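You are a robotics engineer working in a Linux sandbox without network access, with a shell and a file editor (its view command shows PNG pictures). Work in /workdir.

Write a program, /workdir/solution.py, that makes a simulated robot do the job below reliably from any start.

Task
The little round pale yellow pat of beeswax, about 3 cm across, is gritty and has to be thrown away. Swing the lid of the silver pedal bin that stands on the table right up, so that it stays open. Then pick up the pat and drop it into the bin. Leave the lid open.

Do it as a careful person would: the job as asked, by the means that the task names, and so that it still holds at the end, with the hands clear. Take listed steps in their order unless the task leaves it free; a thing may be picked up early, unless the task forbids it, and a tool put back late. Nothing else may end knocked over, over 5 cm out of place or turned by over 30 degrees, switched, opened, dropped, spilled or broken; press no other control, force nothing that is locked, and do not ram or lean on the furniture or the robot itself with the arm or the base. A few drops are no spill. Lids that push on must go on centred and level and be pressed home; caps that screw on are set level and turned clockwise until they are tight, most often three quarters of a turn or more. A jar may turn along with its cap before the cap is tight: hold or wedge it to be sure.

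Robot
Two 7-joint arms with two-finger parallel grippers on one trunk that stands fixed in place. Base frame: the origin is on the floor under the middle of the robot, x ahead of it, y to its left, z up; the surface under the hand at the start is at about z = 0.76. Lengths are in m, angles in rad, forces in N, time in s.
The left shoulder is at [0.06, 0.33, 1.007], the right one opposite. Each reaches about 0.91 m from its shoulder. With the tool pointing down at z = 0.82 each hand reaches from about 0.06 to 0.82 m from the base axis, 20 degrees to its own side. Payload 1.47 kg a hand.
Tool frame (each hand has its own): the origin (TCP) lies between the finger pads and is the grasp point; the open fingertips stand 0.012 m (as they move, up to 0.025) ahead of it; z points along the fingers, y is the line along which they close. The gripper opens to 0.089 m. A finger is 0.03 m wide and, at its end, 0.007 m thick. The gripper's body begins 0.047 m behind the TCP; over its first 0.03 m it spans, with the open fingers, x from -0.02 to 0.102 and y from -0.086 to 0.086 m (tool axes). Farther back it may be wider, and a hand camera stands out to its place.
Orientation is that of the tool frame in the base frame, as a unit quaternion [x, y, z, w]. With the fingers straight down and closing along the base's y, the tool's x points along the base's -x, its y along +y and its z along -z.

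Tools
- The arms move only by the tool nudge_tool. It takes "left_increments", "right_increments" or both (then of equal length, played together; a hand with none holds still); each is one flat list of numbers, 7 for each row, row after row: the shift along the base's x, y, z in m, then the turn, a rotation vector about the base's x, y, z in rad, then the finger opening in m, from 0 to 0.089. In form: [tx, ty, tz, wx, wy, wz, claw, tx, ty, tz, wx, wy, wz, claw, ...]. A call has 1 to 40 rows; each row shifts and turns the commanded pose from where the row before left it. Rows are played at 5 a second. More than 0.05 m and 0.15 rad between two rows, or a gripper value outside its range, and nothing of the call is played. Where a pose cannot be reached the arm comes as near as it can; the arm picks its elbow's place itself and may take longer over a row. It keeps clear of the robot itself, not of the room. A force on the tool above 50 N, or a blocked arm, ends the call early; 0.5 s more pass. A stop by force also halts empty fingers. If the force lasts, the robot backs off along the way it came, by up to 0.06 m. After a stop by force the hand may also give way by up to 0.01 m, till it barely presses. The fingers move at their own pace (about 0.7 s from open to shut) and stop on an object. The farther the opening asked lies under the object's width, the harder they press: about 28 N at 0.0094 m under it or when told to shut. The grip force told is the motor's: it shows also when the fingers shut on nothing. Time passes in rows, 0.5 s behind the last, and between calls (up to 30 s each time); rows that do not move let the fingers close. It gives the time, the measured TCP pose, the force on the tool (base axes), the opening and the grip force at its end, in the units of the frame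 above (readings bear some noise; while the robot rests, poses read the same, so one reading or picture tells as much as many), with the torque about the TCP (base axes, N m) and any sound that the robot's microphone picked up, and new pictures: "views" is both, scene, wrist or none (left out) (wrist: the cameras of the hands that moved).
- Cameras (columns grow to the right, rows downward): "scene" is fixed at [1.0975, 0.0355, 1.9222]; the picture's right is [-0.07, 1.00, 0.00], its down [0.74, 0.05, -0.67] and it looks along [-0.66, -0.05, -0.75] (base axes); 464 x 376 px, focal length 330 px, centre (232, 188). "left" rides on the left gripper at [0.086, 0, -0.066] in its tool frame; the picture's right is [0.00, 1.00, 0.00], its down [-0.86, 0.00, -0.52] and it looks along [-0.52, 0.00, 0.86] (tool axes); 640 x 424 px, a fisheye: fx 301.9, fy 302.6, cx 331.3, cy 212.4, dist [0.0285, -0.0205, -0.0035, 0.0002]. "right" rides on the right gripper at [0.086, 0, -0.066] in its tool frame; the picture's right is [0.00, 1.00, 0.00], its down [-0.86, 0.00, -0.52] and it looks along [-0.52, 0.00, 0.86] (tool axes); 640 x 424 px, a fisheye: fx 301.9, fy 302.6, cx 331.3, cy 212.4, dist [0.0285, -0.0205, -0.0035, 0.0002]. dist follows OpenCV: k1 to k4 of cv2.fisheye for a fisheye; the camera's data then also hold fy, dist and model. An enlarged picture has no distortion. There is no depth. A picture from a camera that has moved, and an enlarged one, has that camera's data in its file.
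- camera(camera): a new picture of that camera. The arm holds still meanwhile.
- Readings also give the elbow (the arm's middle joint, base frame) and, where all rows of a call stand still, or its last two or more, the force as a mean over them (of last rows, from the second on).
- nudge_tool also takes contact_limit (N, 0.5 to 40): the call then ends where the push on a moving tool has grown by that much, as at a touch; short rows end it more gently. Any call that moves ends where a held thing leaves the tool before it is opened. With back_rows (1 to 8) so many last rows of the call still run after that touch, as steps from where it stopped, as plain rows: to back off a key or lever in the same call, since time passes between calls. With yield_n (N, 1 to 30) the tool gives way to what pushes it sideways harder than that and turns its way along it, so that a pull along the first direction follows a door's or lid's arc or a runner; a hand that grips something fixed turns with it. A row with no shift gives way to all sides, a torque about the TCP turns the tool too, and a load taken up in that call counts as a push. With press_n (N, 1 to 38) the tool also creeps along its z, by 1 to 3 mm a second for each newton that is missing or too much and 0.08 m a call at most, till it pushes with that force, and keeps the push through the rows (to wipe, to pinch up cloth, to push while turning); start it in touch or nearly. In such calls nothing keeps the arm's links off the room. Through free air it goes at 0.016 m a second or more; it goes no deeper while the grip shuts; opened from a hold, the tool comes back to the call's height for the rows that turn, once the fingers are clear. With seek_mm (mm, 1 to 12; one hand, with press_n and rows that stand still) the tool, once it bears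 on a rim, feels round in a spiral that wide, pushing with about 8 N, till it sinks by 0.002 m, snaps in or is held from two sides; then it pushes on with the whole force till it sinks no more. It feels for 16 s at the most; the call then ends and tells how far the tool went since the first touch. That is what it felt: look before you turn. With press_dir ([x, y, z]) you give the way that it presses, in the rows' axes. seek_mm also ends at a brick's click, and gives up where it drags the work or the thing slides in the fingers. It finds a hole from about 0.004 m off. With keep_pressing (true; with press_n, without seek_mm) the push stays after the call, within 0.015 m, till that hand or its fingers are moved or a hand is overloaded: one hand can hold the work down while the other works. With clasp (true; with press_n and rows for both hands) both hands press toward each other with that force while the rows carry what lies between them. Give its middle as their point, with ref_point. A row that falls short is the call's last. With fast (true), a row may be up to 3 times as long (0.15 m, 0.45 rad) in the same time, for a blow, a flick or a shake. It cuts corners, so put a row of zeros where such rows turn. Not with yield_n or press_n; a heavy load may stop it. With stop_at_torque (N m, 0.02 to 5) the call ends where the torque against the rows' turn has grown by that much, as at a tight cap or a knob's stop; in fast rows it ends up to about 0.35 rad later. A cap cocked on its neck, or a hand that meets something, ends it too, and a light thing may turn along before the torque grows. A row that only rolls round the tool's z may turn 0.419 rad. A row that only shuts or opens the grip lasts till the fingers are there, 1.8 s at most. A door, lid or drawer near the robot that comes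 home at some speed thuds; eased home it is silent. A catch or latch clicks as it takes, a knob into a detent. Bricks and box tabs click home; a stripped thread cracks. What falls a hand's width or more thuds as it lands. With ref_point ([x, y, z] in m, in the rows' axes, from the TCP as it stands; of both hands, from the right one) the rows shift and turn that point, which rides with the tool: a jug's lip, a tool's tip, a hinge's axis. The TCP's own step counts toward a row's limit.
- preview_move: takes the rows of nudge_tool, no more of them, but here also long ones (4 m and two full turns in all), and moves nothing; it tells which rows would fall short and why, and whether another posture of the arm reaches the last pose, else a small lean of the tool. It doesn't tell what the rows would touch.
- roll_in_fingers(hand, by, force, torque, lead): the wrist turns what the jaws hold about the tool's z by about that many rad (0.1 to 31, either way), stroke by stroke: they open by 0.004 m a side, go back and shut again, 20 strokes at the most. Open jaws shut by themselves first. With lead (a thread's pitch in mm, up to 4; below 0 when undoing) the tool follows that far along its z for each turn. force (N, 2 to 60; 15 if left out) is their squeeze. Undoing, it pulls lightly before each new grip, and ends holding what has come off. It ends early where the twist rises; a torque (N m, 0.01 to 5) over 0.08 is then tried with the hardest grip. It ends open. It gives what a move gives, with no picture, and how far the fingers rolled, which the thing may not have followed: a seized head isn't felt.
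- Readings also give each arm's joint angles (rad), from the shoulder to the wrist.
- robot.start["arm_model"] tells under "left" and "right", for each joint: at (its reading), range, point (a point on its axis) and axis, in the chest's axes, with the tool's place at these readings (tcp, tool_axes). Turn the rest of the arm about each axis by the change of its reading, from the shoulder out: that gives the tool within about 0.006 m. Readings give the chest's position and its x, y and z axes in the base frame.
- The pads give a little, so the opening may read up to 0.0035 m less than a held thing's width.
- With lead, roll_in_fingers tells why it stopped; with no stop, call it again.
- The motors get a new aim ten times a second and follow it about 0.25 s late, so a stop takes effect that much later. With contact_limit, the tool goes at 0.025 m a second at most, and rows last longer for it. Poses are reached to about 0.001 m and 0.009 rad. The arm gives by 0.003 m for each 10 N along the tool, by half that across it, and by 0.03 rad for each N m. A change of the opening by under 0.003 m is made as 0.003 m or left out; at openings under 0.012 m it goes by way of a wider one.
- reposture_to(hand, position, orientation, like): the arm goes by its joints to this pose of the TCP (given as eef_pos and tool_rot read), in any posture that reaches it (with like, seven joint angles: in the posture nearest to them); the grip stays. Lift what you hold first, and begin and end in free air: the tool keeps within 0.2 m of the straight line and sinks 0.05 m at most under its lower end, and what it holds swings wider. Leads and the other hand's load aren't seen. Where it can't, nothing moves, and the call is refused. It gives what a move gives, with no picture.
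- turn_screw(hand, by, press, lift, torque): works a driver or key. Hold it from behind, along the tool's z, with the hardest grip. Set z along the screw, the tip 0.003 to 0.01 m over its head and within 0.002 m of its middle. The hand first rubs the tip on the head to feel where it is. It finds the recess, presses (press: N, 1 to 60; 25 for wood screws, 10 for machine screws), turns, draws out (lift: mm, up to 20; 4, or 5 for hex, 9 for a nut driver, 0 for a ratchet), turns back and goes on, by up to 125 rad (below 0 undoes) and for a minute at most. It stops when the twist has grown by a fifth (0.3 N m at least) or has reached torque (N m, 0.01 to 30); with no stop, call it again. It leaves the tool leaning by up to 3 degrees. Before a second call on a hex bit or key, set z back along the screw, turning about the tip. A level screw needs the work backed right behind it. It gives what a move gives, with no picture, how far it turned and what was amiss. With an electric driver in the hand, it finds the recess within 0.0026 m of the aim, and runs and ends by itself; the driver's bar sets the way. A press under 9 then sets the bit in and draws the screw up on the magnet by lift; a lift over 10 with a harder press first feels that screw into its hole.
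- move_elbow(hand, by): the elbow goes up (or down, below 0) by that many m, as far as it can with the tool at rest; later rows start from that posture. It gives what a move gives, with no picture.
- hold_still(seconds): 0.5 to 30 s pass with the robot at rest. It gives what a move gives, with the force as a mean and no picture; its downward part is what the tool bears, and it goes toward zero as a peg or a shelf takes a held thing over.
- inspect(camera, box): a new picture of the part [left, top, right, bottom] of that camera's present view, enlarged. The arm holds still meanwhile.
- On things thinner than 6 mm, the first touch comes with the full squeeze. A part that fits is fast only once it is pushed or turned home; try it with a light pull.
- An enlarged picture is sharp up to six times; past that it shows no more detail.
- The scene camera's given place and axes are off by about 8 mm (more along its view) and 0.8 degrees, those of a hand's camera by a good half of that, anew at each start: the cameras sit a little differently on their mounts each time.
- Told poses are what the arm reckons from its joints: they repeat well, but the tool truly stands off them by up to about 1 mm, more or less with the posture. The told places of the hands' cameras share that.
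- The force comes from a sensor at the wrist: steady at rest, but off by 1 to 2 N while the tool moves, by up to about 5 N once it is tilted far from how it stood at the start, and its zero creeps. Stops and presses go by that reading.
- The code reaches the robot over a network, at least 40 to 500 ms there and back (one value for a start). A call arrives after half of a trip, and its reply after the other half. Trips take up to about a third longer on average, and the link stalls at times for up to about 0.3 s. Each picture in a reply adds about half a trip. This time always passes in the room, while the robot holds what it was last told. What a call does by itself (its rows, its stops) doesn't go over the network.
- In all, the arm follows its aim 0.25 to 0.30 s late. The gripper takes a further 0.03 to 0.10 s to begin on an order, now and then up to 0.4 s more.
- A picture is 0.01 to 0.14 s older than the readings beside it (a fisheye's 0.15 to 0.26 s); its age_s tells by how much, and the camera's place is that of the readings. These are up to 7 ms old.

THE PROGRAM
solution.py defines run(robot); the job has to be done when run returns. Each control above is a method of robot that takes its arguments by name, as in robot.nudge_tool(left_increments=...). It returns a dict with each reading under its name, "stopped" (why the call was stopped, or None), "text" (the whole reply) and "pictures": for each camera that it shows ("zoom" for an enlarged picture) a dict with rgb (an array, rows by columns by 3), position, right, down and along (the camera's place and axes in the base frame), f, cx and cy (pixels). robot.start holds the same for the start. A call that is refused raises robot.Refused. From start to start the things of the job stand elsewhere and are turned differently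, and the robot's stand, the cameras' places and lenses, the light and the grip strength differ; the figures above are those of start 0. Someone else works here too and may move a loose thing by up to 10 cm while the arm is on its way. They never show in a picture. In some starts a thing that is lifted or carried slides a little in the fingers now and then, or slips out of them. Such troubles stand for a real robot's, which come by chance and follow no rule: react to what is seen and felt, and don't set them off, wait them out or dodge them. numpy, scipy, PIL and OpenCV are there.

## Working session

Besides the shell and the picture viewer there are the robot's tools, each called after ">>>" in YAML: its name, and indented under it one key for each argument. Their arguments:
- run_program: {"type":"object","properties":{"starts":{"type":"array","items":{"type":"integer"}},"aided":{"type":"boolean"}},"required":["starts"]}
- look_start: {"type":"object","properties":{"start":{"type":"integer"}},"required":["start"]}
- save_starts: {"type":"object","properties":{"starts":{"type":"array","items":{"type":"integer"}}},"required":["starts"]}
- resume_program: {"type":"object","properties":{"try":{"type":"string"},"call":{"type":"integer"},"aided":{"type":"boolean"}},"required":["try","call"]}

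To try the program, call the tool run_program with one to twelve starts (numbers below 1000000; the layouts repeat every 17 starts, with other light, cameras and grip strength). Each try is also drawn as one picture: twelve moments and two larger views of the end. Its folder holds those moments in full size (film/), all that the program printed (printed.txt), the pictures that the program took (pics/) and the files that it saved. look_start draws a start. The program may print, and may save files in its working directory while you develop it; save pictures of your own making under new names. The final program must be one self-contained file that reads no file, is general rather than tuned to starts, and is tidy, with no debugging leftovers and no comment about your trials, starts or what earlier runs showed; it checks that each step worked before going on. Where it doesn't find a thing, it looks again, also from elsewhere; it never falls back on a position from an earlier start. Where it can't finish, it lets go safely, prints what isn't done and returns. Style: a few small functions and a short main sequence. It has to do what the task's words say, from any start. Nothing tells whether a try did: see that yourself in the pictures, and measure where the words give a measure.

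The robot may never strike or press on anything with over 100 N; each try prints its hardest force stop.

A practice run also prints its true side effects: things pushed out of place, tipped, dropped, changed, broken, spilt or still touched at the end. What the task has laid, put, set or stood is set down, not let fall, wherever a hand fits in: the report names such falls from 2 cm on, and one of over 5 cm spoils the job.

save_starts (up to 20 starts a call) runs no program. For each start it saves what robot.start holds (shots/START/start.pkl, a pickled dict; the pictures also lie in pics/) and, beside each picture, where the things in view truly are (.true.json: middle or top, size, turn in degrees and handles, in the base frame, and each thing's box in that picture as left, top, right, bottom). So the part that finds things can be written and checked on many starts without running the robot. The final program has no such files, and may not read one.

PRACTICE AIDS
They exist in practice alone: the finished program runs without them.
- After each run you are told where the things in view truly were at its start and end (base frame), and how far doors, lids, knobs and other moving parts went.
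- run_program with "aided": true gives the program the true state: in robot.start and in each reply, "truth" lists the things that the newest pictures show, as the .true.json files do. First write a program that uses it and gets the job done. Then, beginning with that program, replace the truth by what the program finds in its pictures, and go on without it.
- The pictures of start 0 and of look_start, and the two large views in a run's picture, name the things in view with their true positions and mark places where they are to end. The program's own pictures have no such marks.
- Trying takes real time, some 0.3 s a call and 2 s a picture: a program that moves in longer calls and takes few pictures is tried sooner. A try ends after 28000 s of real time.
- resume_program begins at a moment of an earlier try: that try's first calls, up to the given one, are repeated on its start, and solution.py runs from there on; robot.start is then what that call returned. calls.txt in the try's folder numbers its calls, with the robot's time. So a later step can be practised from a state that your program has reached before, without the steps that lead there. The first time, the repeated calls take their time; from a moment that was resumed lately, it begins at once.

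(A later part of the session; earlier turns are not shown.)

View /workdir/pics/m_w0.png

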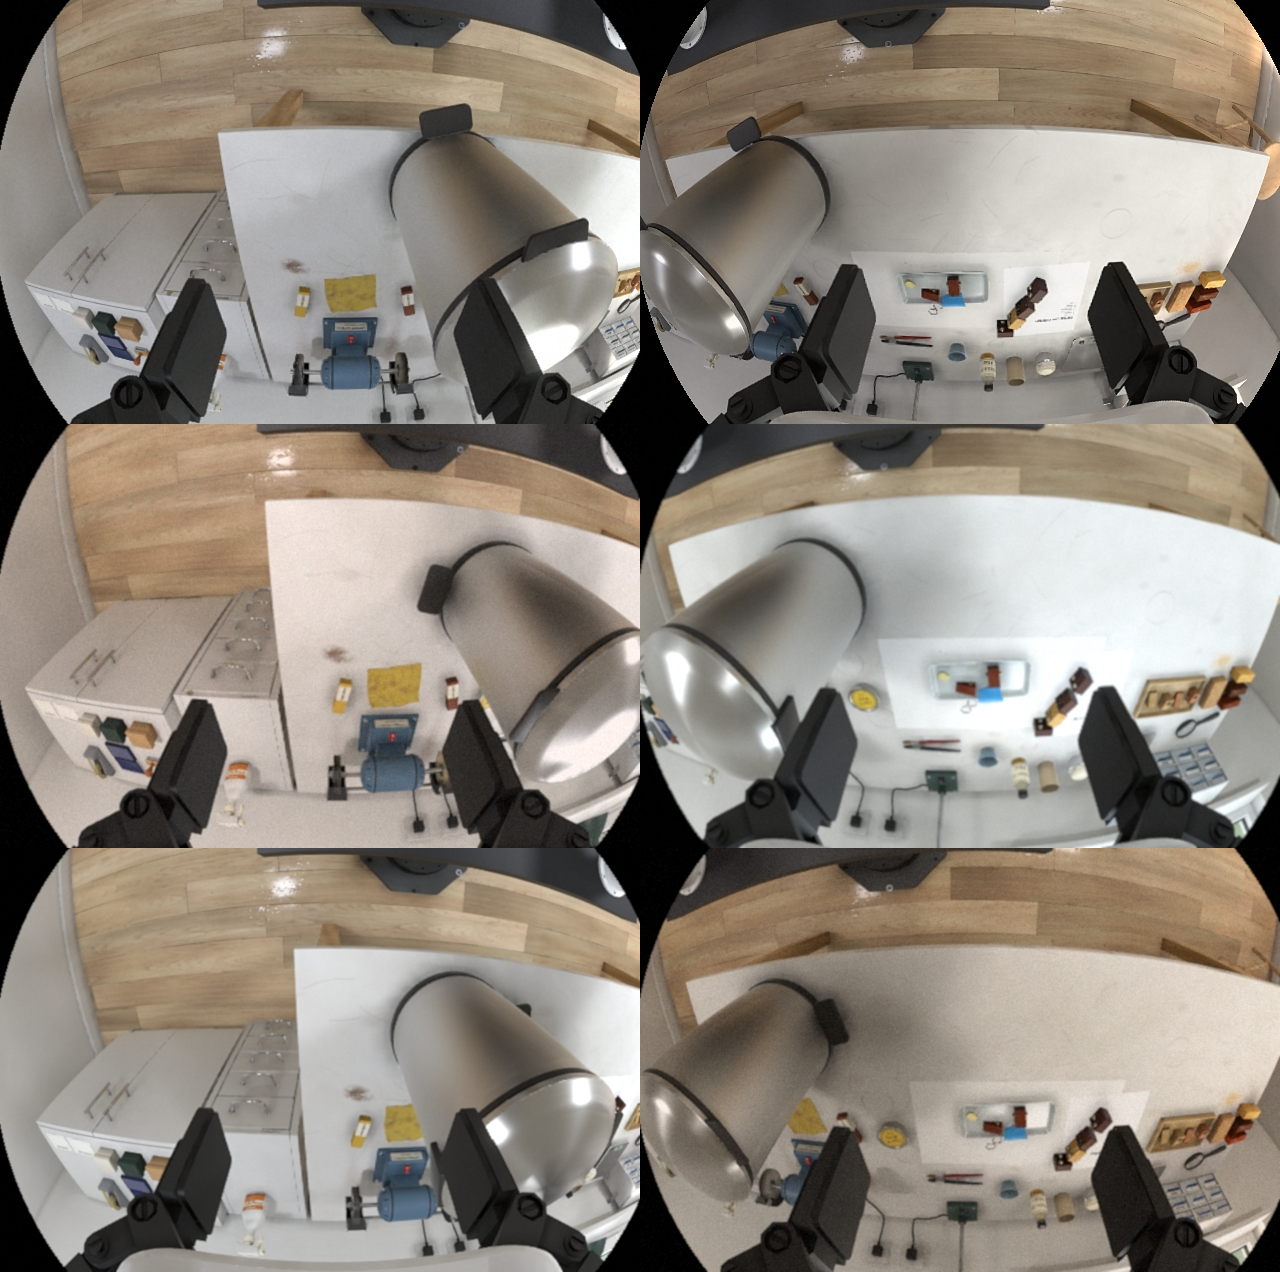

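View /workdir/pics/m_w1.png

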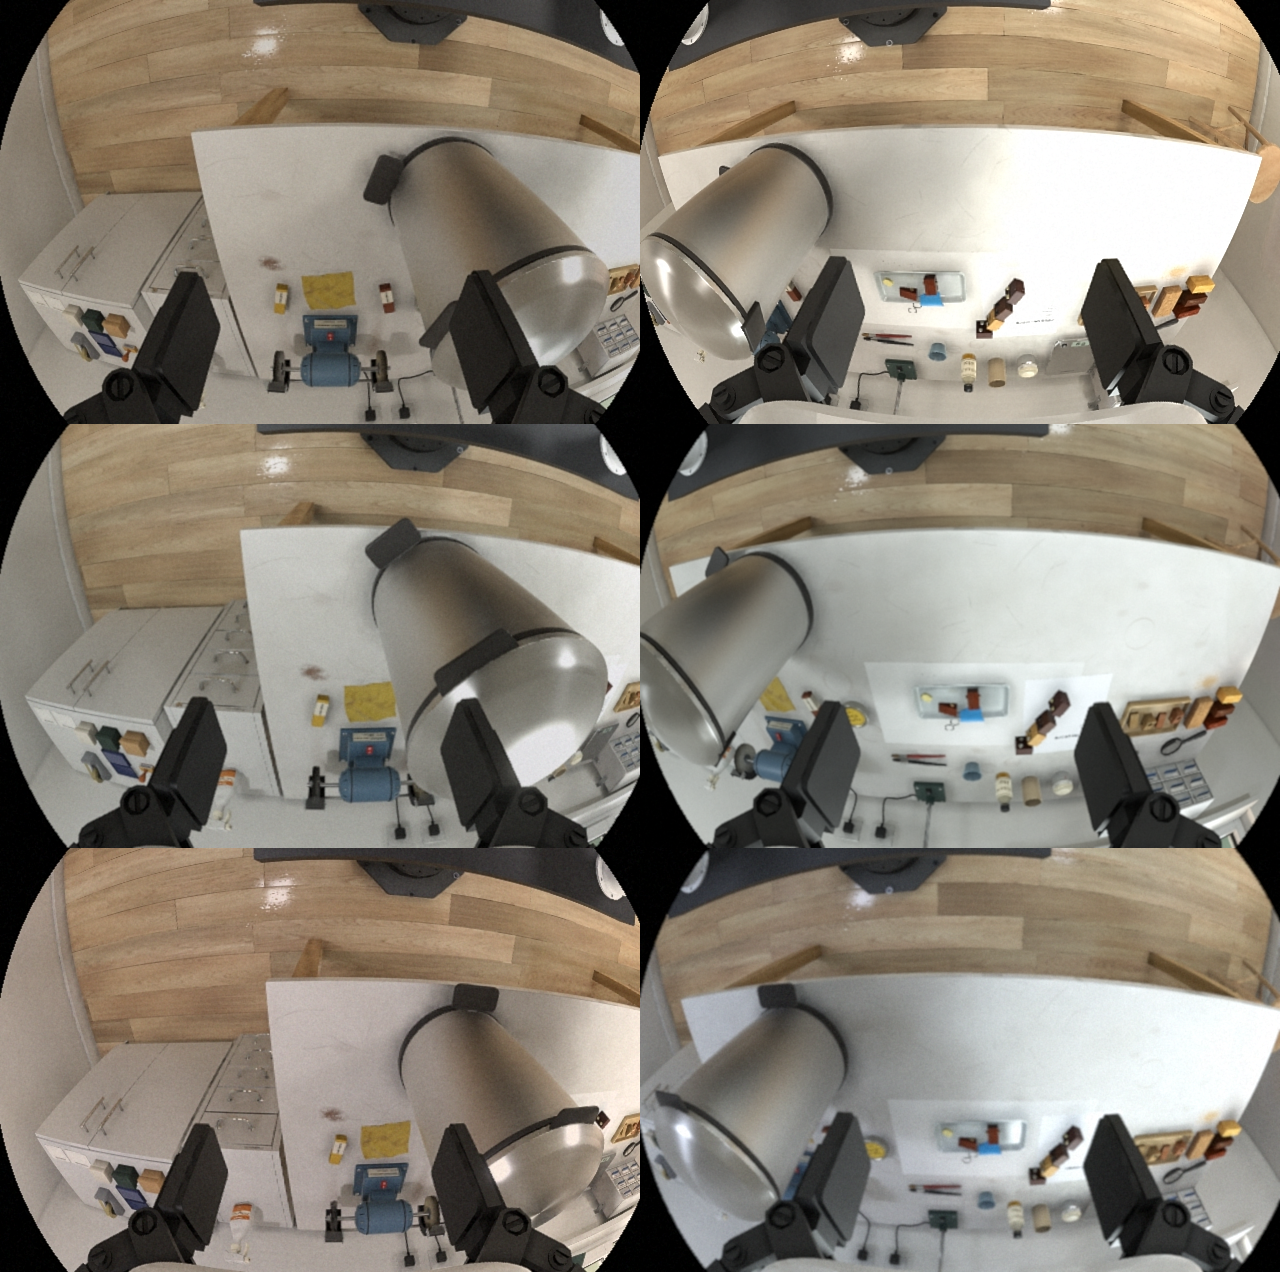

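```bash
cd /workdir; mkdir -p dev; cat > dev/base.py <<'E'
import numpy as np, cv2, pickle
from scipy.spatial.transform import Rotation as Rot

def unit(v):
    v=np.asarray(v,float); return v/np.linalg.norm(v)
def frame(z,y):
    z=unit(z); y=np.asarray(y,float); y=unit(y-z*(y@z))
    return Rot.from_matrix(np.column_stack([np.cross(y,z),y,z]))
class Hand:
    def __init__(s,robot,side):
        s.robot,s.side=robot,side; s.last=robot.start; s.claw=robot.start[side+'_width']
        s.claw=min(s.claw,0.089)
    @property
    def pos(s): return np.array(s.last[s.side+'_eef_pos'])
    @property
    def rot(s): return Rot.from_quat(s.last[s.side+'_tool_rot'])
    def rows(s,poses,step=0.04,turn=0.12,claw=None):
        if claw is not None: s.claw=claw
        p,r=s.pos,s.rot; out=[]
        for q,t in poses:
            d=np.asarray(q)-p; w=(t*r.inv()).as_rotvec()
            n=int(max(1,np.ceil(np.linalg.norm(d)/step),np.ceil(np.linalg.norm(w)/turn)))
            out+=[[*(d/n),*(w/n),s.claw]]*n
            p,r=np.asarray(q),t
        return out
    def go(s,poses,step=0.04,turn=0.12,claw=None,views='none',**kw):
        rows=s.rows(poses,step,turn,claw)
        for i in range(0,len(rows),40):
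            s.last=s.robot.nudge_tool(**{s.side+'_increments':[float(v) for r in rows[i:i+40] for v in r]},views=views,**kw)
            if s.last['stopped']: break
        return s.last
    def preview(s,poses,step=0.3,turn=0.6):
        rows=s.rows(poses,step,turn)
        return s.robot.preview_move(**{s.side+'_increments':[float(v) for r in rows for v in r]})
def truth(robot):
    return {t['name']:t for t in robot.start['truth']}
E
cat dev/base.py > solution.py; cat >> solution.py <<'E'
def run(robot):
    T=truth(robot); print(T)
    L=Hand(robot,'left'); R=Hand(robot,'right')
    pat=np.array(T['pat of beeswax']['centre'])
    down=frame([0,0,-1],[0,1,0])
    tl=Rot.from_rotvec([0,-0.25,0])*down
    print(L.preview([(pat+[-0.03,0,0.2],tl),(pat+[0,0,0.01],tl)]))
    print(L.go([(pat+[-0.05,0,0.2],tl)])['text'])
    robot.camera(camera='left')
    print(L.go([(pat+[-0.02,0,0.08],tl)])['text'])
    r=robot.camera(camera='left'); print(r['text'])
    r=robot.inspect(camera='left',box=[230,130,430,290]); print(r['text']); print({k:v for k,v in r['pictures']['zoom'].items() if k!='rgb'}, r['pictures']['zoom']['rgb'].shape)
    L.go([(pat+[-0.02,0,0.08],tl)],claw=0.04)
    robot.camera(camera='left')
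    L.go([(pat+[-0.1,0,0.2],tl),([0.45,0.3,1.2],down)],claw=0.089)
    lid=T['bin lid']; h=np.array(lid['handles'][0]); c=np.array(lid['centre'])
    f=h-c; f[2]=0; f=unit(f); a=np.cross([0,0,1],f)
    # camera above, looking at tab
    r1=frame(-f*0.5+[0,0,-0.86],-a)
    print(r1.as_matrix())
    P=[(h+f*0.08+[0,0,0.08],r1)]
    print(L.preview(P)['text'])
    print(L.go(P)['text'])
    robot.camera(camera='left')
    robot.inspect(camera='left',box=[200,100,460,320])
    robot.inspect(camera='scene',box=[140,180,250,270])
    r2=frame(-f*0.94+[0,0,-0.34],-a)
    P=[(h+f*0.08+[0,0,-0.04],r2)]
    print(L.preview(P)['text'])
    print(L.go(P)['text'])
    robot.camera(camera='left')
    robot.camera(camera='scene')
E
```

```text
(no output)
```

>>> run_program:
  starts: [0]
  aided: true

```text
start 0: the program ran to its end; ended at 17 s after 18 calls; force stops 0; side effects: none; picture: runs/002_start0/film.png
truly, at the start (base frame, m): bin lid middle [0.508, -0.119, 1.123], turned to -0.0 degrees (shut 0.0, open 94.0); pat of beeswax middle [0.719, 0.173, 0.769], turned -125.0 degrees; bin middle [0.508, -0.12, 0.932], turned -154.0 degrees
truly, at the end (base frame, m): bin lid middle [0.508, -0.119, 1.123], turned to -0.0 degrees (shut 0.0, open 94.0); pat of beeswax middle [0.719, 0.173, 0.769], turned -125.0 degrees; bin middle [0.508, -0.12, 0.932], turned -154.0 degrees; bin pedal middle [0.443, 0.015, 0.799], turned to -0.0 degrees (shut 0.0, open 6.0)
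truly, parts that move: bin lid turns from 0 (shut) to 94 (open) degrees: -0 at the start, -0 to -0 on the way, -0 at the end; bin pedal turns from 0 (shut) to 6 (open) degrees: -0 at the start, -0 to -0 on the way, -0 at the end
01, 0.0]
right_contact_force: [-0.2, 0.0, 0.2]
right_torque: [-0.01, -0.03, 0.0]
right_width: 0.0889
right_grip_force: 0.1
right_joint angles: [1.054, -0.702, -0.497, 1.73, -0.351, 2.025, -2.639]
right_elbow: [0.0061, -0.4761, 1.2611]
left joints allow a turn about the tool's z of: [0.698, -5.585]
chest position: [-0.0001, -0.0001, 1.0069]
chest axes: [[1.0, 0.0, 0.0], [0.0, 1.0, 0.0], [0.0, 0.0, 1.0]]
taken
3.02 times; it has an f, cx and cy of its own
{'position': array([0.5985, 0.1727, 0.8905]), 'right': array([-0.001 ,  1.    , -0.0043]), 'down': array([0.6974, 0.0038, 0.7167]), 'along': array([ 0.7167, -0.0023, -0.6974]), 'f': 911.3, 'cx': 324.3, 'cy': 327.8, 'age_s': 0.179} (640, 640, 3)
[[-3.76378800e-01  9.00252559e-01  2.18824884e-01]
 [ 7.78274807e-01  4.35368041e-01 -4.52485353e-01]
 [-5.02620457e-01  5.55111512e-17 -8.64507187e-01]]
every row is in reach
time: 13.7
left_eef_pos: [0.4143, 0.0753, 1.1912]
left_tool_rot: [0.511, 0.82, -0.135, 0.22]
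left_contact_force: [-0.2, 0.1, 0.0]
left_torque: [-0.01, -0.01, 0.01]
left_width: 0.0885
left_grip_force: 0.0
left_joint angles: [2.079, -1.049, -0.796, 1.951, -0.819, 1.442, -2.988]
left_elbow: [0.2071, 0.518, 1.1849]
right_eef_pos: [0.3268, -0.3302, 1.2296]
right_tool_rot: [0.0, 1.0, -0.001, 0.0]
right_contact_force: [-0.2, -0.1, -0.1]
right_torque: [0.01, -0.02, -0.01]
right_width: 0.0889
right_grip_force: 0.1
right_joint angles: [1.054, -0.702, -0.497, 1.73, -0.351, 2.026, -2.639]
right_elbow: [0.0061, -0.4761, 1.2611]
left joints allow a turn about the tool's z of: [0.175, -6.283]
chest position: [-0.0001, -0.0002, 1.0069]
chest axes: [[1.0, 0.0, 0.0001], [0.0, 1.0, 0.0001], [-0.0001, -0.0001, 1.0]]
every row is in reach
time: 16.5
left_eef_pos: [0.4143, 0.0748, 1.0709]
left_tool_rot: [0.434, 0.693, -0.305, 0.488]
left_contact_force: [0.0, -0.3, 0.3]
left_torque: [0.07, 0.03, 0.01]
left_width: 0.0885
left_grip_force: 0.1
left_joint angles: [1.733, -1.679, -1.269, 2.684, -1.627, 0.597, -2.85]
left_elbow: [0.1569, 0.6109, 0.9911]
right_eef_pos: [0.3268, -0.3302, 1.2296]
right_tool_rot: [0.0, 1.0, 0.0, 0.0]
right_contact_force: [-0.2, -0.1, -0.1]
right_torque: [0.01, -0.02, -0.01]
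right_width: 0.0889
right_grip_force: 0.1
right_joint angles: [1.054, -0.702, -0.497, 1.73, -0.351, 2.025, -2.639]
right_elbow: [0.0061, -0.4761, 1.2611]
left joints allow a turn about the tool's z of: [0.175, -5.934]
chest position: [-0.0001, -0.0001, 1.0069]
chest axes: [[1.0, 0.0, 0.0], [0.0, 1.0, 0.0], [0.0, 0.0, 1.0]]
```

```bash
cd /workdir; ls runs/002_start0 runs/002_start0/*/; cat runs/002_start0/calls.txt | cut -c1-200; head -c 2500 runs/002_start0/printed.txt
cat > dev/mont.py <<'E'
import sys
from PIL import Image
out=sys.argv[1]; cols=int(sys.argv[2]); sc=float(sys.argv[3]); ims=[Image.open(f).convert('RGB') for f in sys.argv[4:]]
ims=[i.resize((int(i.width*sc),int(i.height*sc)),Image.LANCZOS) for i in ims]
w=max(i.width for i in ims); rows=[ims[i:i+cols] for i in range(0,len(ims),cols)]
H=sum(max(i.height for i in r) for r in rows)
m=Image.new('RGB',(w*cols,H)); y=0
for r in rows:
    for k,i in enumerate(r): m.paste(i,(k*w,y))
    y+=max(i.height for i in r)
m.save(out)
E
```

```text
runs/002_start0:
calls.txt
film
film.png
pics
printed.txt
solution.py

runs/002_start0/film/:
00_0s.png
01_0s.png
02_5s.png
03_5s.png
04_11s.png
05_11s.png
06_16s.png
07_16s.png
08_17s.png
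09_17s.png
10_17s.png
11_17s.png

runs/002_start0/pics/:
000_left.json
000_left.png
000_right.json
000_right.png
000_scene.json
000_scene.png
003_left.json
003_left.png
006_left.json
006_left.png
007_zoom.json
007_zoom.png
009_left.json
009_left.png
014_left.json
014_left.png
015_zoom.json
015_zoom.png
016_zoom.json
016_zoom.png
020_left.json
020_left.png
021_scene.json
021_scene.png
1 0.2 s preview_move
2 3.4 s nudge_tool
3 3.5 s camera
4 5.2 s nudge_tool
5 5.3 s camera
6 5.5 s inspect
7 7.2 s nudge_tool
8 7.4 s camera
9 10.6 s nudge_tool
10 10.7 s preview_move
11 13.7 s nudge_tool
12 13.8 s camera
13 14.1 s inspect
14 14.3 s inspect
15 14.6 s preview_move
16 16.5 s nudge_tool
17 16.6 s camera
18 16.9 s camera
{'bin lid': {'name': 'bin lid', 'centre': [0.508, -0.119, 1.123], 'handles': [[0.449, 0.003, 1.111]], 'moves': 'turns', 'axis': [0.9, 0.43, 0.0], 'pivot': [0.562, -0.233, 1.109], 'now': -0.0, 'shut_open': [0.0, 94.0]}, 'pat of beeswax': {'name': 'pat of beeswax', 'centre': [0.719, 0.173, 0.769], 'size': [0.026, 0.021, 0.008], 'yaw': -125.0, 'tilt': 0, 'foot_top_z': [0.765, 0.773]}, 'bin': {'name': 'bin', 'centre': [0.508, -0.12, 0.932], 'size': [0.25, 0.25, 0.345], 'yaw': -154.0, 'tilt': 0, 'foot_top_z': [0.76, 1.105]}}
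{'stopped': None, 'text': 'every row is in reach', 'every row is in reach': '', 'truth': [{'name': 'bin lid', 'centre': [0.508, -0.119, 1.123], 'handles': [[0.449, 0.003, 1.111]], 'moves': 'turns', 'axis': [0.9, 0.43, 0.0], 'pivot': [0.562, -0.233, 1.109], 'now': -0.0, 'shut_open': [0.0, 94.0]}, {'name': 'pat of beeswax', 'centre': [0.719, 0.173, 0.769], 'size': [0.026, 0.021, 0.008], 'yaw': -125.0, 'tilt': 0, 'foot_top_z': [0.765, 0.773]}, {'name': 'bin', 'centre': [0.508, -0.12, 0.932], 'size': [0.25, 0.25, 0.345], 'yaw': -154.0, 'tilt': 0, 'foot_top_z': [0.76, 1.105]}], 'pictures': {}}
time: 3.4
left_eef_pos: [0.6696, 0.1732, 0.9693]
left_tool_rot: [0.0, 0.992, 0.002, 0.123]
left_contact_force: [0.1, 0.3, 0.0]
left_torque: [-0.04, -0.01, 0.0]
left_width: 0.0889
left_grip_force: 0.0
left_joint angles: [2.471, -0.89, -1.723, 1.559, -1.068, 1.293, -2.311]
left_elbow: [0.275, 0.4339, 1.1849]
right_eef_pos: [0.3269, -0.3301, 1.2296]
right_tool_rot: [0.0, 1.0, -0.001, 0.0]
right_contact_force: [0.3, 0.0, -0.1]
right_torque: [0.0, 0.04, 0.0]
right_width: 0.0889
right_grip_force: 0.1
right_joint angles: [1.054, -0.702, -0.496, 1.73, -0.351, 2.025, -2.639]
right_elbow: [0.0061, -0.4761, 1.2611]
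left joints allow a turn about the tool's z of: [0.698, -5.76]
chest position: [0.0, -0.0001, 1.0069]
chest axes: [[1.0, -0.0001, -0.0001], [0.0001, 1.0, 0.0], [0.0001, 0.0, 1.0]]
time: 5.2
left_eef_pos: [0.6989, 0.1724, 0.8492]
left_tool_rot: [-0.001, 0.992, -0.002, 0.127]
left_contact_force: [0.1, 0.0, 0.3]
left_torque: [0.01, 0.03, -0.01]
left_width: 0.0889
left_grip_force: 0.0
left_joint angles: [2.562, -1.066, -1.902, 1.559, -1.243, 1.117, -2.251]
left_elbow: [0.309, 0.434, 1.134]
right_eef_pos: [0.3268, -0.3301, 1.2296]
right_tool_rot: [0.0, 1.0, -0.001, 0.0]
right_contact_force: [-0.2, 0.0, 0.2]
right_torque: [-0.01, -0.03, 0.0]
right_width: 0.0889
right_grip_force: 0.1
right_joint angles: [1.054, -0.702, -0.497, 1.73, -0.351, 2.025, -2.639]
right_e
```

```bash
cd /workdir/runs/002_start0/pics; python3 ../../../dev/mont.py /workdir/pics/a.png 2 1 003_left.png 006_left.png 009_left.png 014_left.png 020_left.png 021_scene.png;  python3 ../../../dev/mont.py /workdir/pics/b.png 3 0.8 007_zoom.png 015_zoom.png 016_zoom.png
```

```text
(no output)
```

View /workdir/pics/a.png

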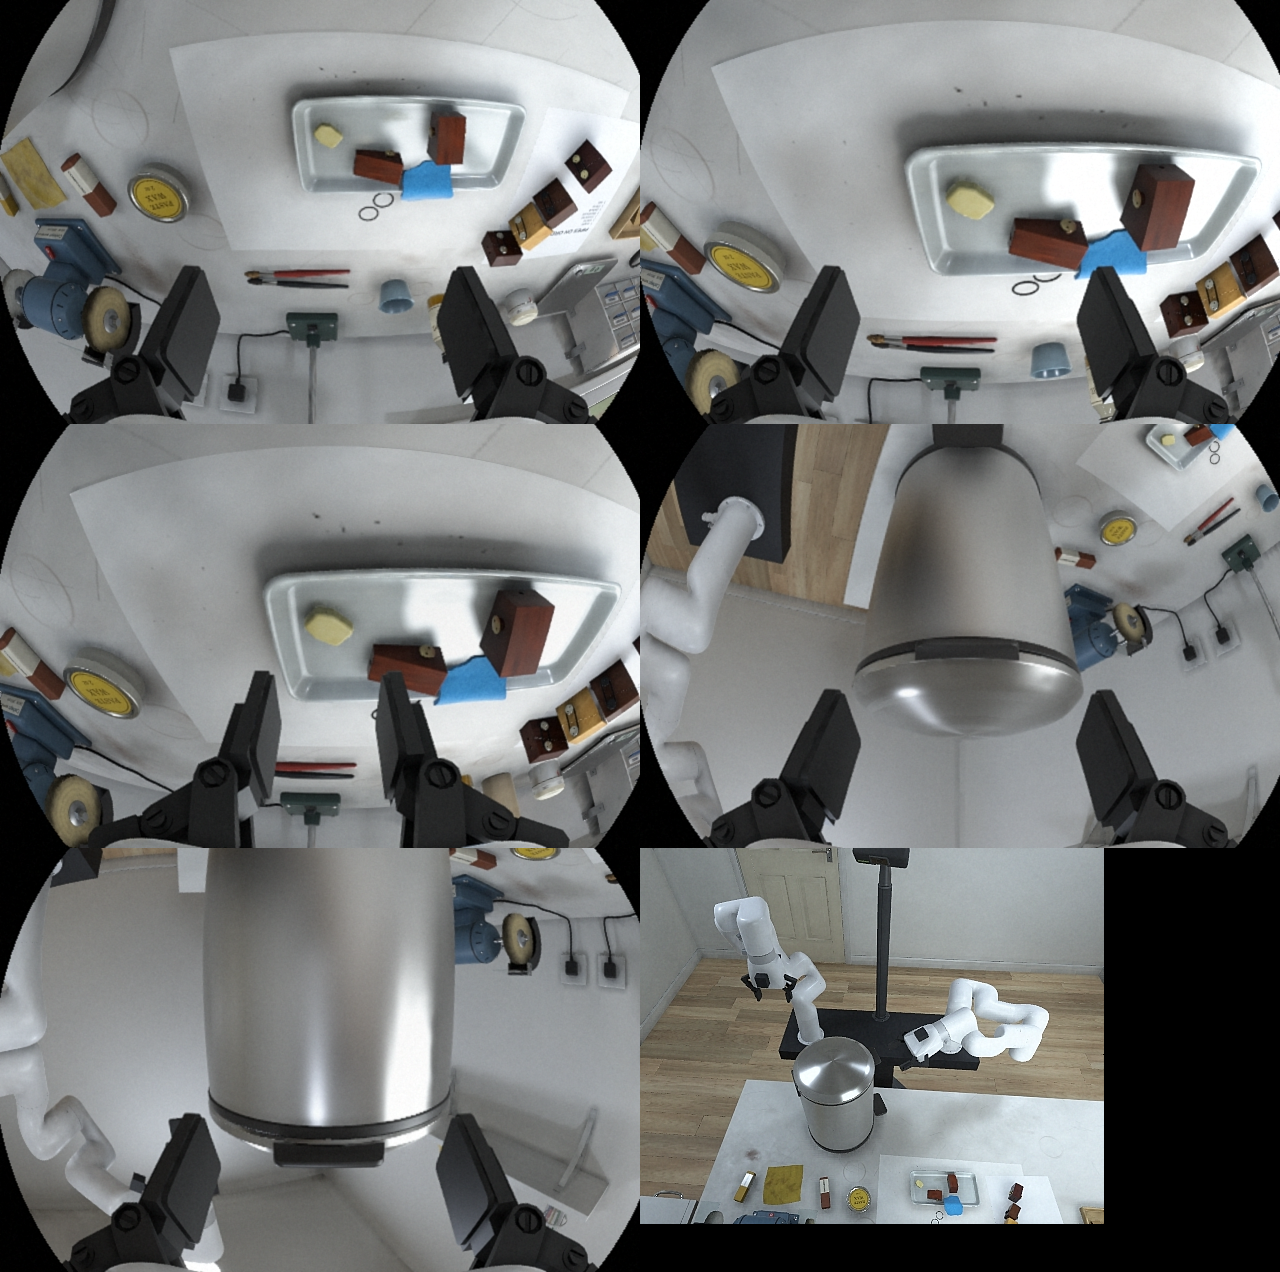

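View /workdir/pics/b.png

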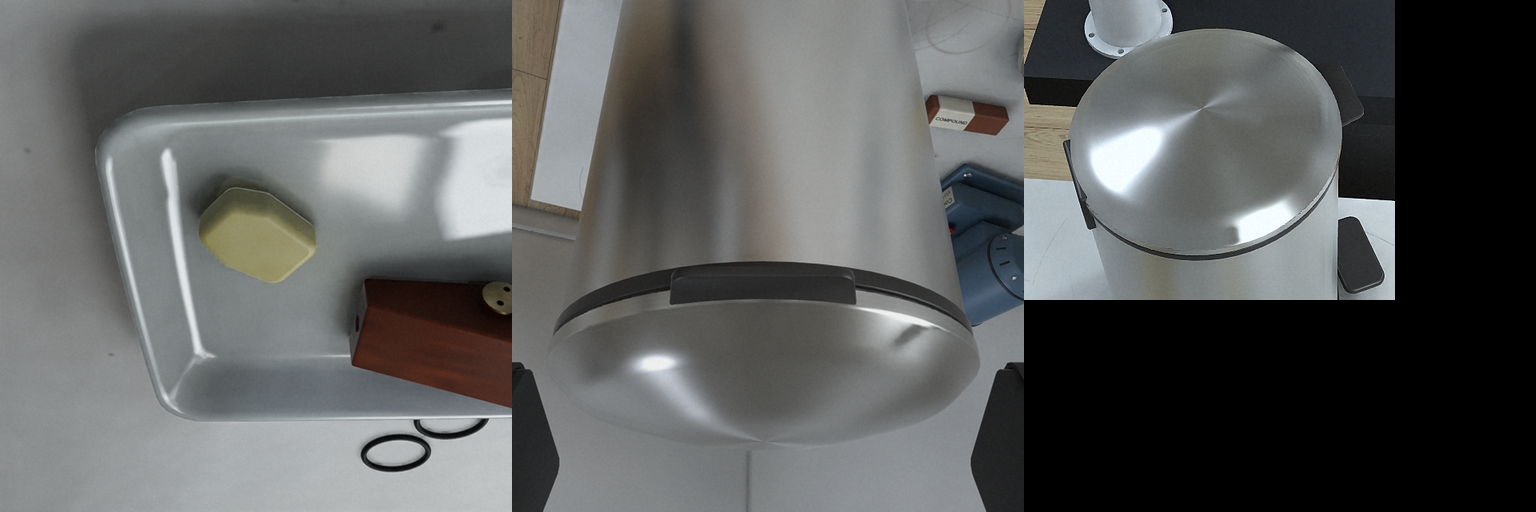

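```bash
cd /workdir; cat > dev/cam.py <<'E'
import numpy as np, cv2, json
from PIL import Image
def load(path):
    c={k:(np.array(v) if isinstance(v,list) else v) for k,v in json.load(open(path+'.json')).items()}
    c['rgb']=np.array(Image.open(path+'.png').convert('RGB')); return c
def project(c,P):
    d=np.asarray(P,float)-c['position']
    x,y,z=d@c['right'],d@c['down'],d@c['along']
    if c.get('model')=='fisheye':
        r=np.hypot(x,y)+1e-12; t=np.arctan2(r,z); k=c['dist']; t2=t*t
        s=t*(1+t2*(k[0]+t2*(k[1]+t2*(k[2]+t2*k[3]))))/r
        s=np.where(t<1.3,s,1e4)
    else: s=1/np.maximum(z,1e-6)
    return np.stack([c['cx']+c['f']*x*s,c['cy']+c.get('fy',c['f'])*y*s],-1)
def ray(c,uv):
    uv=np.asarray(uv,float)
    x=(uv[...,0]-c['cx'])/c['f']; y=(uv[...,1]-c['cy'])/c.get('fy',c['f'])
    if c.get('model')=='fisheye':
        r=np.hypot(x,y)+1e-12; t=r.copy(); k=c['dist']
        for _ in range(12):
            t2=t*t; t=r/(1+t2*(k[0]+t2*(k[1]+t2*(k[2]+t2*k[3]))))
        x,y,z=x/r*np.sin(t),y/r*np.sin(t),np.cos(t)
    else: z=np.ones_like(x)
    d=x[...,None]*c['right']+y[...,None]*c['down']+z[...,None]*c['along']
    return d/np.linalg.norm(d,axis=-1,keepdims=True)
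def onplane(c,uv,z):
    d=ray(c,uv); return c['position']+d*((z-c['position'][2])/d[...,2])[...,None]
def sample(c,P,img=None):
    uv=project(c,P).astype(np.float32)
    return cv2.remap(c['rgb'] if img is None else img,np.clip(uv[...,0],-9,9999),np.clip(uv[...,1],-9,9999),cv2.INTER_LINEAR)
def ortho(c,o,ex,ey,hx,hy,res,grid=0.01):
    a=np.arange(-hx,hx,res); b=np.arange(-hy,hy,res)
    P=np.asarray(o)+a[None,:,None]*np.asarray(ex)+b[:,None,None]*np.asarray(ey)
    im=sample(c,P).copy()
    if grid:
        for g in np.arange(-int(hx/grid),int(hx/grid)+1):
            for h in np.arange(-int(hy/grid),int(hy/grid)+1):
                cv2.circle(im,(int(round((g*grid+hx)/res)),int(round((h*grid+hy)/res))),2 if g==0 and h==0 else 1,(255,0,0) if g==0 or h==0 else (0,255,0),-1)
    return im
def triang(cs,uvs):
    A=np.zeros((3,3)); b=np.zeros(3)
    for c,uv in zip(cs,uvs):
        d=ray(c,uv); M=np.eye(3)-np.outer(d,d); A+=M; b+=M@c['position']
    return np.linalg.solve(A,b)
E
cat > dev/t1.py <<'E'
import sys; sys.path.insert(0,'/workdir/dev')
from cam import *
d='/workdir/runs/002_start0/pics/'
pat=np.array([0.719,0.173,0.773])
ims=[]
for n in ['003_left','007_zoom']:
    ims.append(ortho(load(d+n),pat,[0,1,0],[1,0,0],0.06,0.06,0.00025))
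c=np.array([0.508,-0.12,1.113]); f=np.array([np.cos(np.radians(115.7)),np.sin(np.radians(115.7)),0]); a=np.cross([0,0,1],f)
ims.append(ortho(load(d+'016_zoom'),c+f*0.125,a,f,0.06,0.06,0.00025))
r1=np.hstack(ims); ims=[]
ims.append(ortho(load(d+'015_zoom'),c+f*0.125,a,f,0.06,0.06,0.00025))
ims.append(ortho(load(d+'020_left'),c+f*0.147,a,[0,0,-1],0.06,0.06,0.00025))
ims.append(ortho(load(d+'020_left'),c+f*0.125-[0,0,0.005],a,f,0.06,0.06,0.00025))
Image.fromarray(np.vstack([r1,np.hstack(ims)])).save('/workdir/pics/a.png')
E
python3 dev/t1.py
```

```text
(no output)
```

View /workdir/pics/a.png

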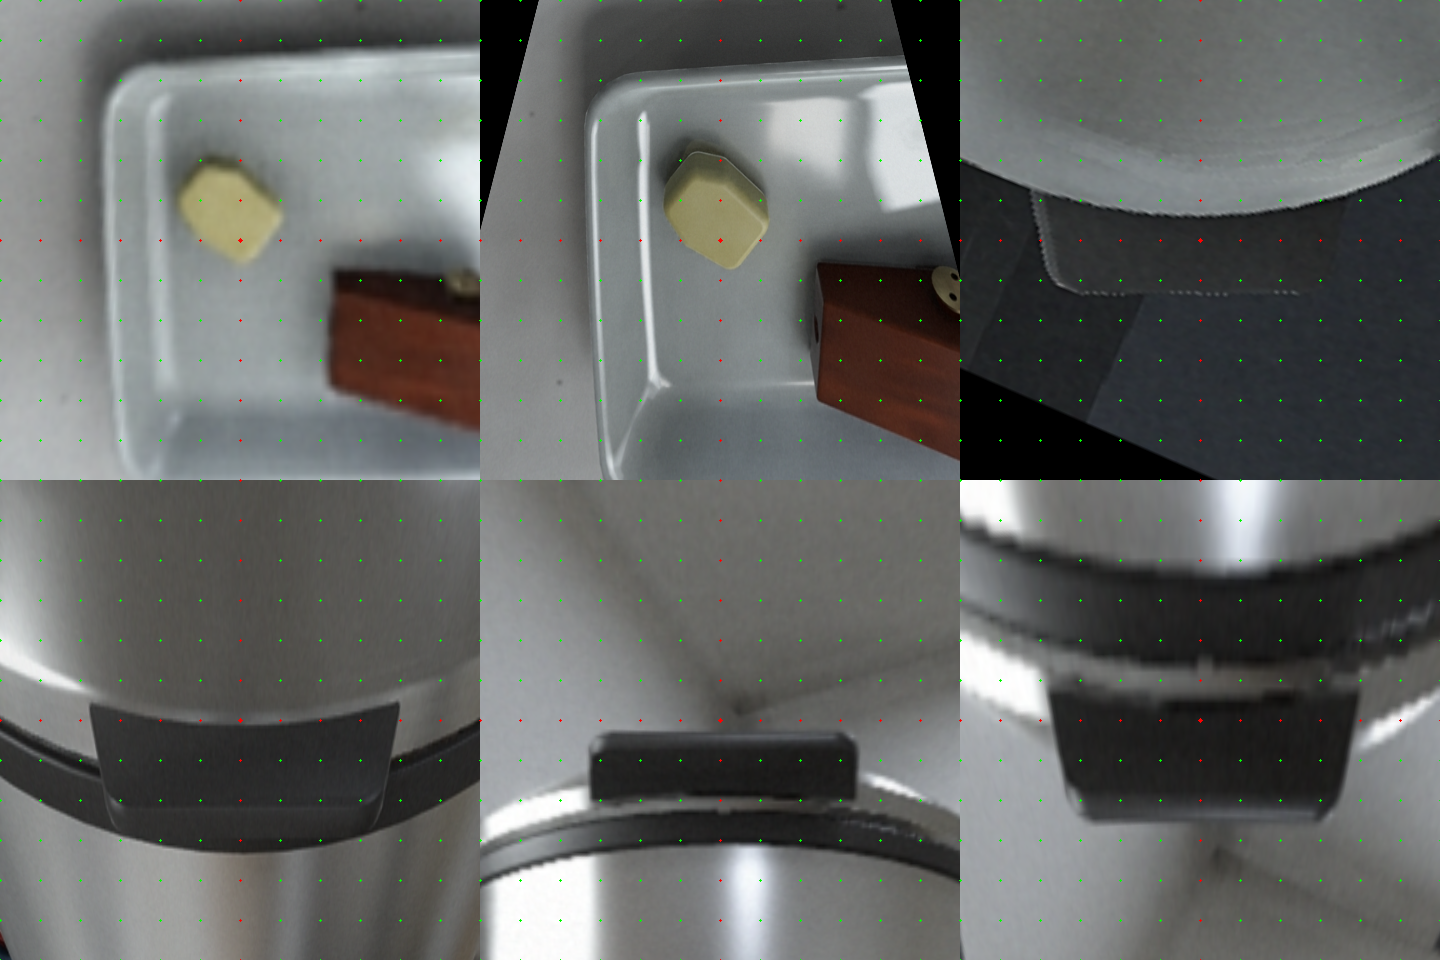

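```bash
cd /workdir; cat dev/base.py > solution.py; cat >> solution.py <<'E'
UP=np.array([0,0,1.])
def lean(heading,pitch):
    d=np.array([np.cos(heading),np.sin(heading),0])
    return frame(d*np.cos(pitch)-UP*np.sin(pitch),np.cross(UP,d))
def short(r,side):
    return ' '.join(str(r.get(k)) for k in ['time',side+'_eef_pos',side+'_contact_force',side+'_joint angles','stopped'])+' '+' '.join(l for l in r['text'].split('\n') if ':' not in l or 'sound' in l or 'hear' in l)+str([t['now'] for t in r.get('truth',[]) if t['name']=='bin lid'])
def run(robot):
    T=truth(robot)
    lid=T['bin lid']; H=np.array(lid['pivot']); f=np.array(lid['handles'][0])-H; f[2]=0; f=unit(f)
    side='left' if (H+f*0.5)[1]>-0.05 else 'right'
    A=Hand(robot,side); head=np.arctan2(-f[1],-f[0]); home=(A.pos,A.rot)
    K=np.array([-0.012,0,0.025])
    def pose(k,pitch):
        r=lean(head,pitch); return (k-r.apply(K),r)
    def arc(t,rho,n): return H+(f*np.cos(t)+UP*np.sin(t))*rho+(UP*np.cos(t)-f*np.sin(t))*n
    a0=np.radians(35)
    P=[pose(arc(0,0.33,0.1),a0),pose(arc(0,0.32,-0.025),a0)]
    print(side,A.preview(P)['text'])
    print(short(A.go(P,claw=0.0,views='wrist'),side))
    print(short(A.go([pose(arc(0,0.257,-0.025),a0)],step=0.01,contact_limit=4,views='wrist'),side))
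    for deg in [[0,2,4],[6,8,10],[15,20,25,30],[35,40,45,50,55,60],[65,70,75,80],[83,86],[88,90]]:
        P=[]
        for d in deg:
            pitch=np.radians(np.interp(d,[0,35,90],[35,35,15]))
            P.append(pose(arc(np.radians(d),np.interp(d,[0,5,15],[0.257,0.257,0.245]),np.interp(d,[0,35],[-0.012,0])),pitch))
        print(deg,short(A.go(P,step=0.02,views='both'),side))
    p,r=P[-1]
    print(short(A.go([(p+f*0.1,r)],views='both'),side))
    print(short(A.go([(p+f*0.25,r),home],views='both',claw=0.089),side))
    L=Hand(robot,'left'); L.last=A.last
    pat=np.array(T['pat of beeswax']['centre'])
    L.go([([0.5,0.4,1.0],lean(0,1.57))])
    for hd,pt,off in [(0,1.57,0.1),(0,1.57,0.05),(0.8,1.57,0.05),(1.57,1.57,0.05),(1.57,1.57,0.1)]:
        print(short(L.go([(pat+UP*off,lean(hd,pt))],views='wrist'),'left'))
        robot.inspect(camera='left',box=[210,80,450,320])
E
```

```text
(no output)
```

>>> run_program:
  starts: [0]
  aided: true

```text
start 0: the program ran to its end; ended at 41 s after 23 calls; force stops 0; side effects: none; picture: runs/003_start0/film.png
truly, at the start (base frame, m): bin lid middle [0.508, -0.119, 1.123], turned to -0.0 degrees (shut 0.0, open 94.0); pat of beeswax middle [0.719, 0.173, 0.769], turned -125.0 degrees; bin middle [0.508, -0.12, 0.932], turned -154.0 degrees
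truly, at the end (base frame, m): bin lid middle [0.569, -0.246, 1.235], turned to 90.4 degrees (shut 0.0, open 94.0); pat of beeswax middle [0.719, 0.173, 0.769], turned -125.0 degrees; bin middle [0.508, -0.12, 0.932], turned -154.0 degrees; padauk pipe stem middle [0.752, 0.222, 0.776], turned 86.0 degrees; oblong dish middle [0.728, 0.255, 0.769], turned -88.0 degrees; padauk pipe bowl middle [0.713, 0.283, 0.776], turned -175.0 degrees; rubber ring middle [0.809, 0.236, 0.762]; blue polishing cloth middle [0.78, 0.28, 0.773], its own corners [[0.749, 0.299, 0.767], [0.76, 0.252, 0.77], [0.806, 0.261, 0.765], [0.799, 0.309, 0.768]], 94% lying open; paper towel middle [0.765, 0.285, 0.76], its own corners [[0.625, 0.535, 0.761], [0.625, 0.035, 0.762], [0.905, 0.035, 0.763], [0.905, 0.535, 0.76]], 100% lying open; rubber ring middle [0.832, 0.221, 0.762]; lid middle [0.785, -0.025, 0.78], turned -78.0 degrees; tin of paste wax middle [0.785, -0.025, 0.77], turned -78.0 degrees; oil brush middle [0.956, 0.124, 0.766], turned -86.0 degrees; rubber ring middle [0.836, 0.427, 0.785]; dusting brush middle [0.989, 0.123, 0.766], turned -95.0 degrees; rubber ring middle [0.79, 0.447, 0.785]
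truly, parts that move: bin lid turns from 0 (shut) to 94 (open) degrees: -0 at the start, -0 to 90.4 on the way, 90.4 at the end; bin pedal turns from 0 (shut) to 6 (open) degrees: -0 at the start, -0 to -0 on the way, -0 at the end
left every row is in reach
4.3 [0.4124, 0.0799, 1.0897] [0.3, -0.1, 0.1] [1.876, -1.618, -1.0, 2.552, -1.33, 0.979, -2.885] None [-0.0]
7.7 [0.4392, 0.0239, 1.0875] [0.3, -0.2, 0.2] [2.063, -1.487, -1.086, 2.419, -1.45, 0.904, -2.775] None [-0.0]
[0, 2, 4] 9.1 [0.439, 0.0234, 1.1213] [0.2, 1.0, -1.3] [2.1, -1.459, -1.005, 2.356, -1.381, 0.96, -2.784] None [3.8]
[6, 8, 10] 10.6 [0.4419, 0.0159, 1.149] [0.0, 0.5, -0.7] [2.143, -1.414, -0.965, 2.283, -1.323, 0.976, -2.803] None [10.3]
[15, 20, 25, 30] 13.1 [0.4585, -0.0162, 1.2337] [0.4, 0.4, -1.0] [2.313, -1.225, -0.897, 1.991, -1.21, 1.056, -2.826] None [30.7]
[35, 40, 45, 50, 55, 60] 16.4 [0.4983, -0.0978, 1.3218] [-0.1, 0.5, 0.1] [2.625, -1.063, -1.011, 1.609, -1.258, 0.951, -2.857] None [61.1]
[65, 70, 75, 80] 18.9 [0.5312, -0.1699, 1.3464] [0.2, -0.1, 0.4] [2.901, -1.03, -1.175, 1.356, -1.36, 0.806, -2.864] None [80.5]
[83, 86] 20.3 [0.5428, -0.1931, 1.3492] [0.2, 0.1, 0.7] [2.997, -1.037, -1.232, 1.265, -1.389, 0.747, -2.878] None [86.6]
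[88, 90] 21.6 [0.5502, -0.2071, 1.3488] [0.2, 0.1, 0.2] [3.058, -1.044, -1.267, 1.208, -1.408, 0.716, -2.896] None [90.4]
23.1 [0.5066, -0.1188, 1.3492] [-0.2, -0.2, -0.2] [2.66, -1.079, -1.07, 1.611, -1.388, 0.723, -2.782] None [90.4]
27.6 [0.3278, 0.3307, 1.2302] [0.0, -0.2, 0.3] [1.585, -0.927, -0.571, 1.682, -0.565, 2.211, -2.292] None [90.4]
32.9 [0.7191, 0.1732, 0.869] [0.1, 0.4, -0.1] [2.803, -1.309, -1.676, 1.021, -1.297, 1.616, -2.463] None [90.4]
34.4 [0.7193, 0.1736, 0.8201] [0.1, -0.2, 0.0] [2.784, -1.374, -1.712, 1.065, -1.328, 1.543, -2.447] None [90.4]
36.9 [0.7193, 0.1719, 0.818] [-0.1, -0.1, 0.1] [2.789, -1.353, -1.756, 1.068, -1.29, 1.517, -1.655] None [90.4]
39.3 [0.7195, 0.1738, 0.8184] [0.3, 0.1, -0.1] [2.787, -1.346, -1.763, 1.07, -1.281, 1.513, -0.888] None [90.4]
40.8 [0.7188, 0.1736, 0.8693] [0.3, 0.4, -0.2] [2.817, -1.278, -1.735, 1.009, -1.241, 1.599, -0.911] None [90.4]
```

View /workdir/runs/003_start0/film.png

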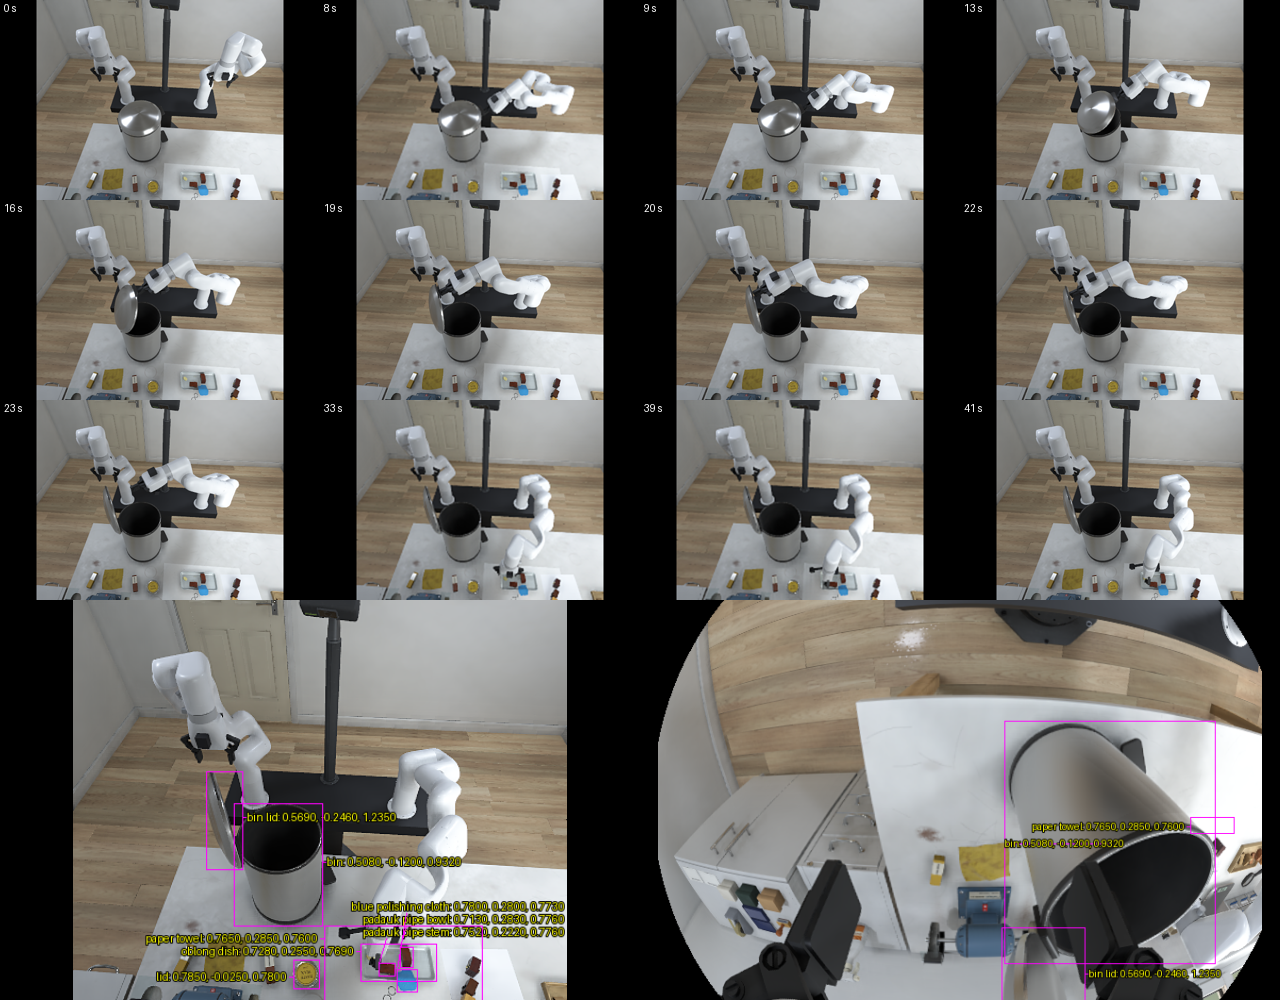

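```bash
cd /workdir/runs/003_start0/pics; ls *.png | tr '\n' ' '
```

```text
000_left.png 000_right.png 000_scene.png 002_left.png 003_left.png 005_left.png 005_scene.png 006_left.png 006_scene.png 007_left.png 007_scene.png 008_left.png 008_scene.png 009_left.png 009_scene.png 010_left.png 010_scene.png 011_left.png 011_scene.png 012_left.png 012_scene.png 013_left.png 013_scene.png 015_left.png 017_zoom.png 018_left.png 019_zoom.png 020_left.png 021_zoom.png 022_left.png 024_zoom.png 025_left.png 026_zoom.png 
```

```bash
cd /workdir/runs/003_start0/pics; python3 ../../../dev/mont.py /workdir/pics/a.png 3 0.75 002_left.png 003_left.png 006_left.png 008_left.png 011_left.png 012_left.png
cat > /workdir/dev/t1.py <<'E'
import sys; sys.path.insert(0,'/workdir/dev')
from cam import *
d='/workdir/runs/003_start0/pics/'
rows=[]
for z in [0.765,0.78]:
  pat=np.array([0.719,0.173,z])
  rows.append(np.hstack([ortho(load(d+n),pat,[0,1,0],[1,0,0],0.06,0.06,0.00025) for n in ['017_zoom','021_zoom','026_zoom']]))
Image.fromarray(np.vstack(rows)).save('/workdir/pics/b.png')
E
python3 /workdir/dev/t1.py
```

```text
(no output)
```

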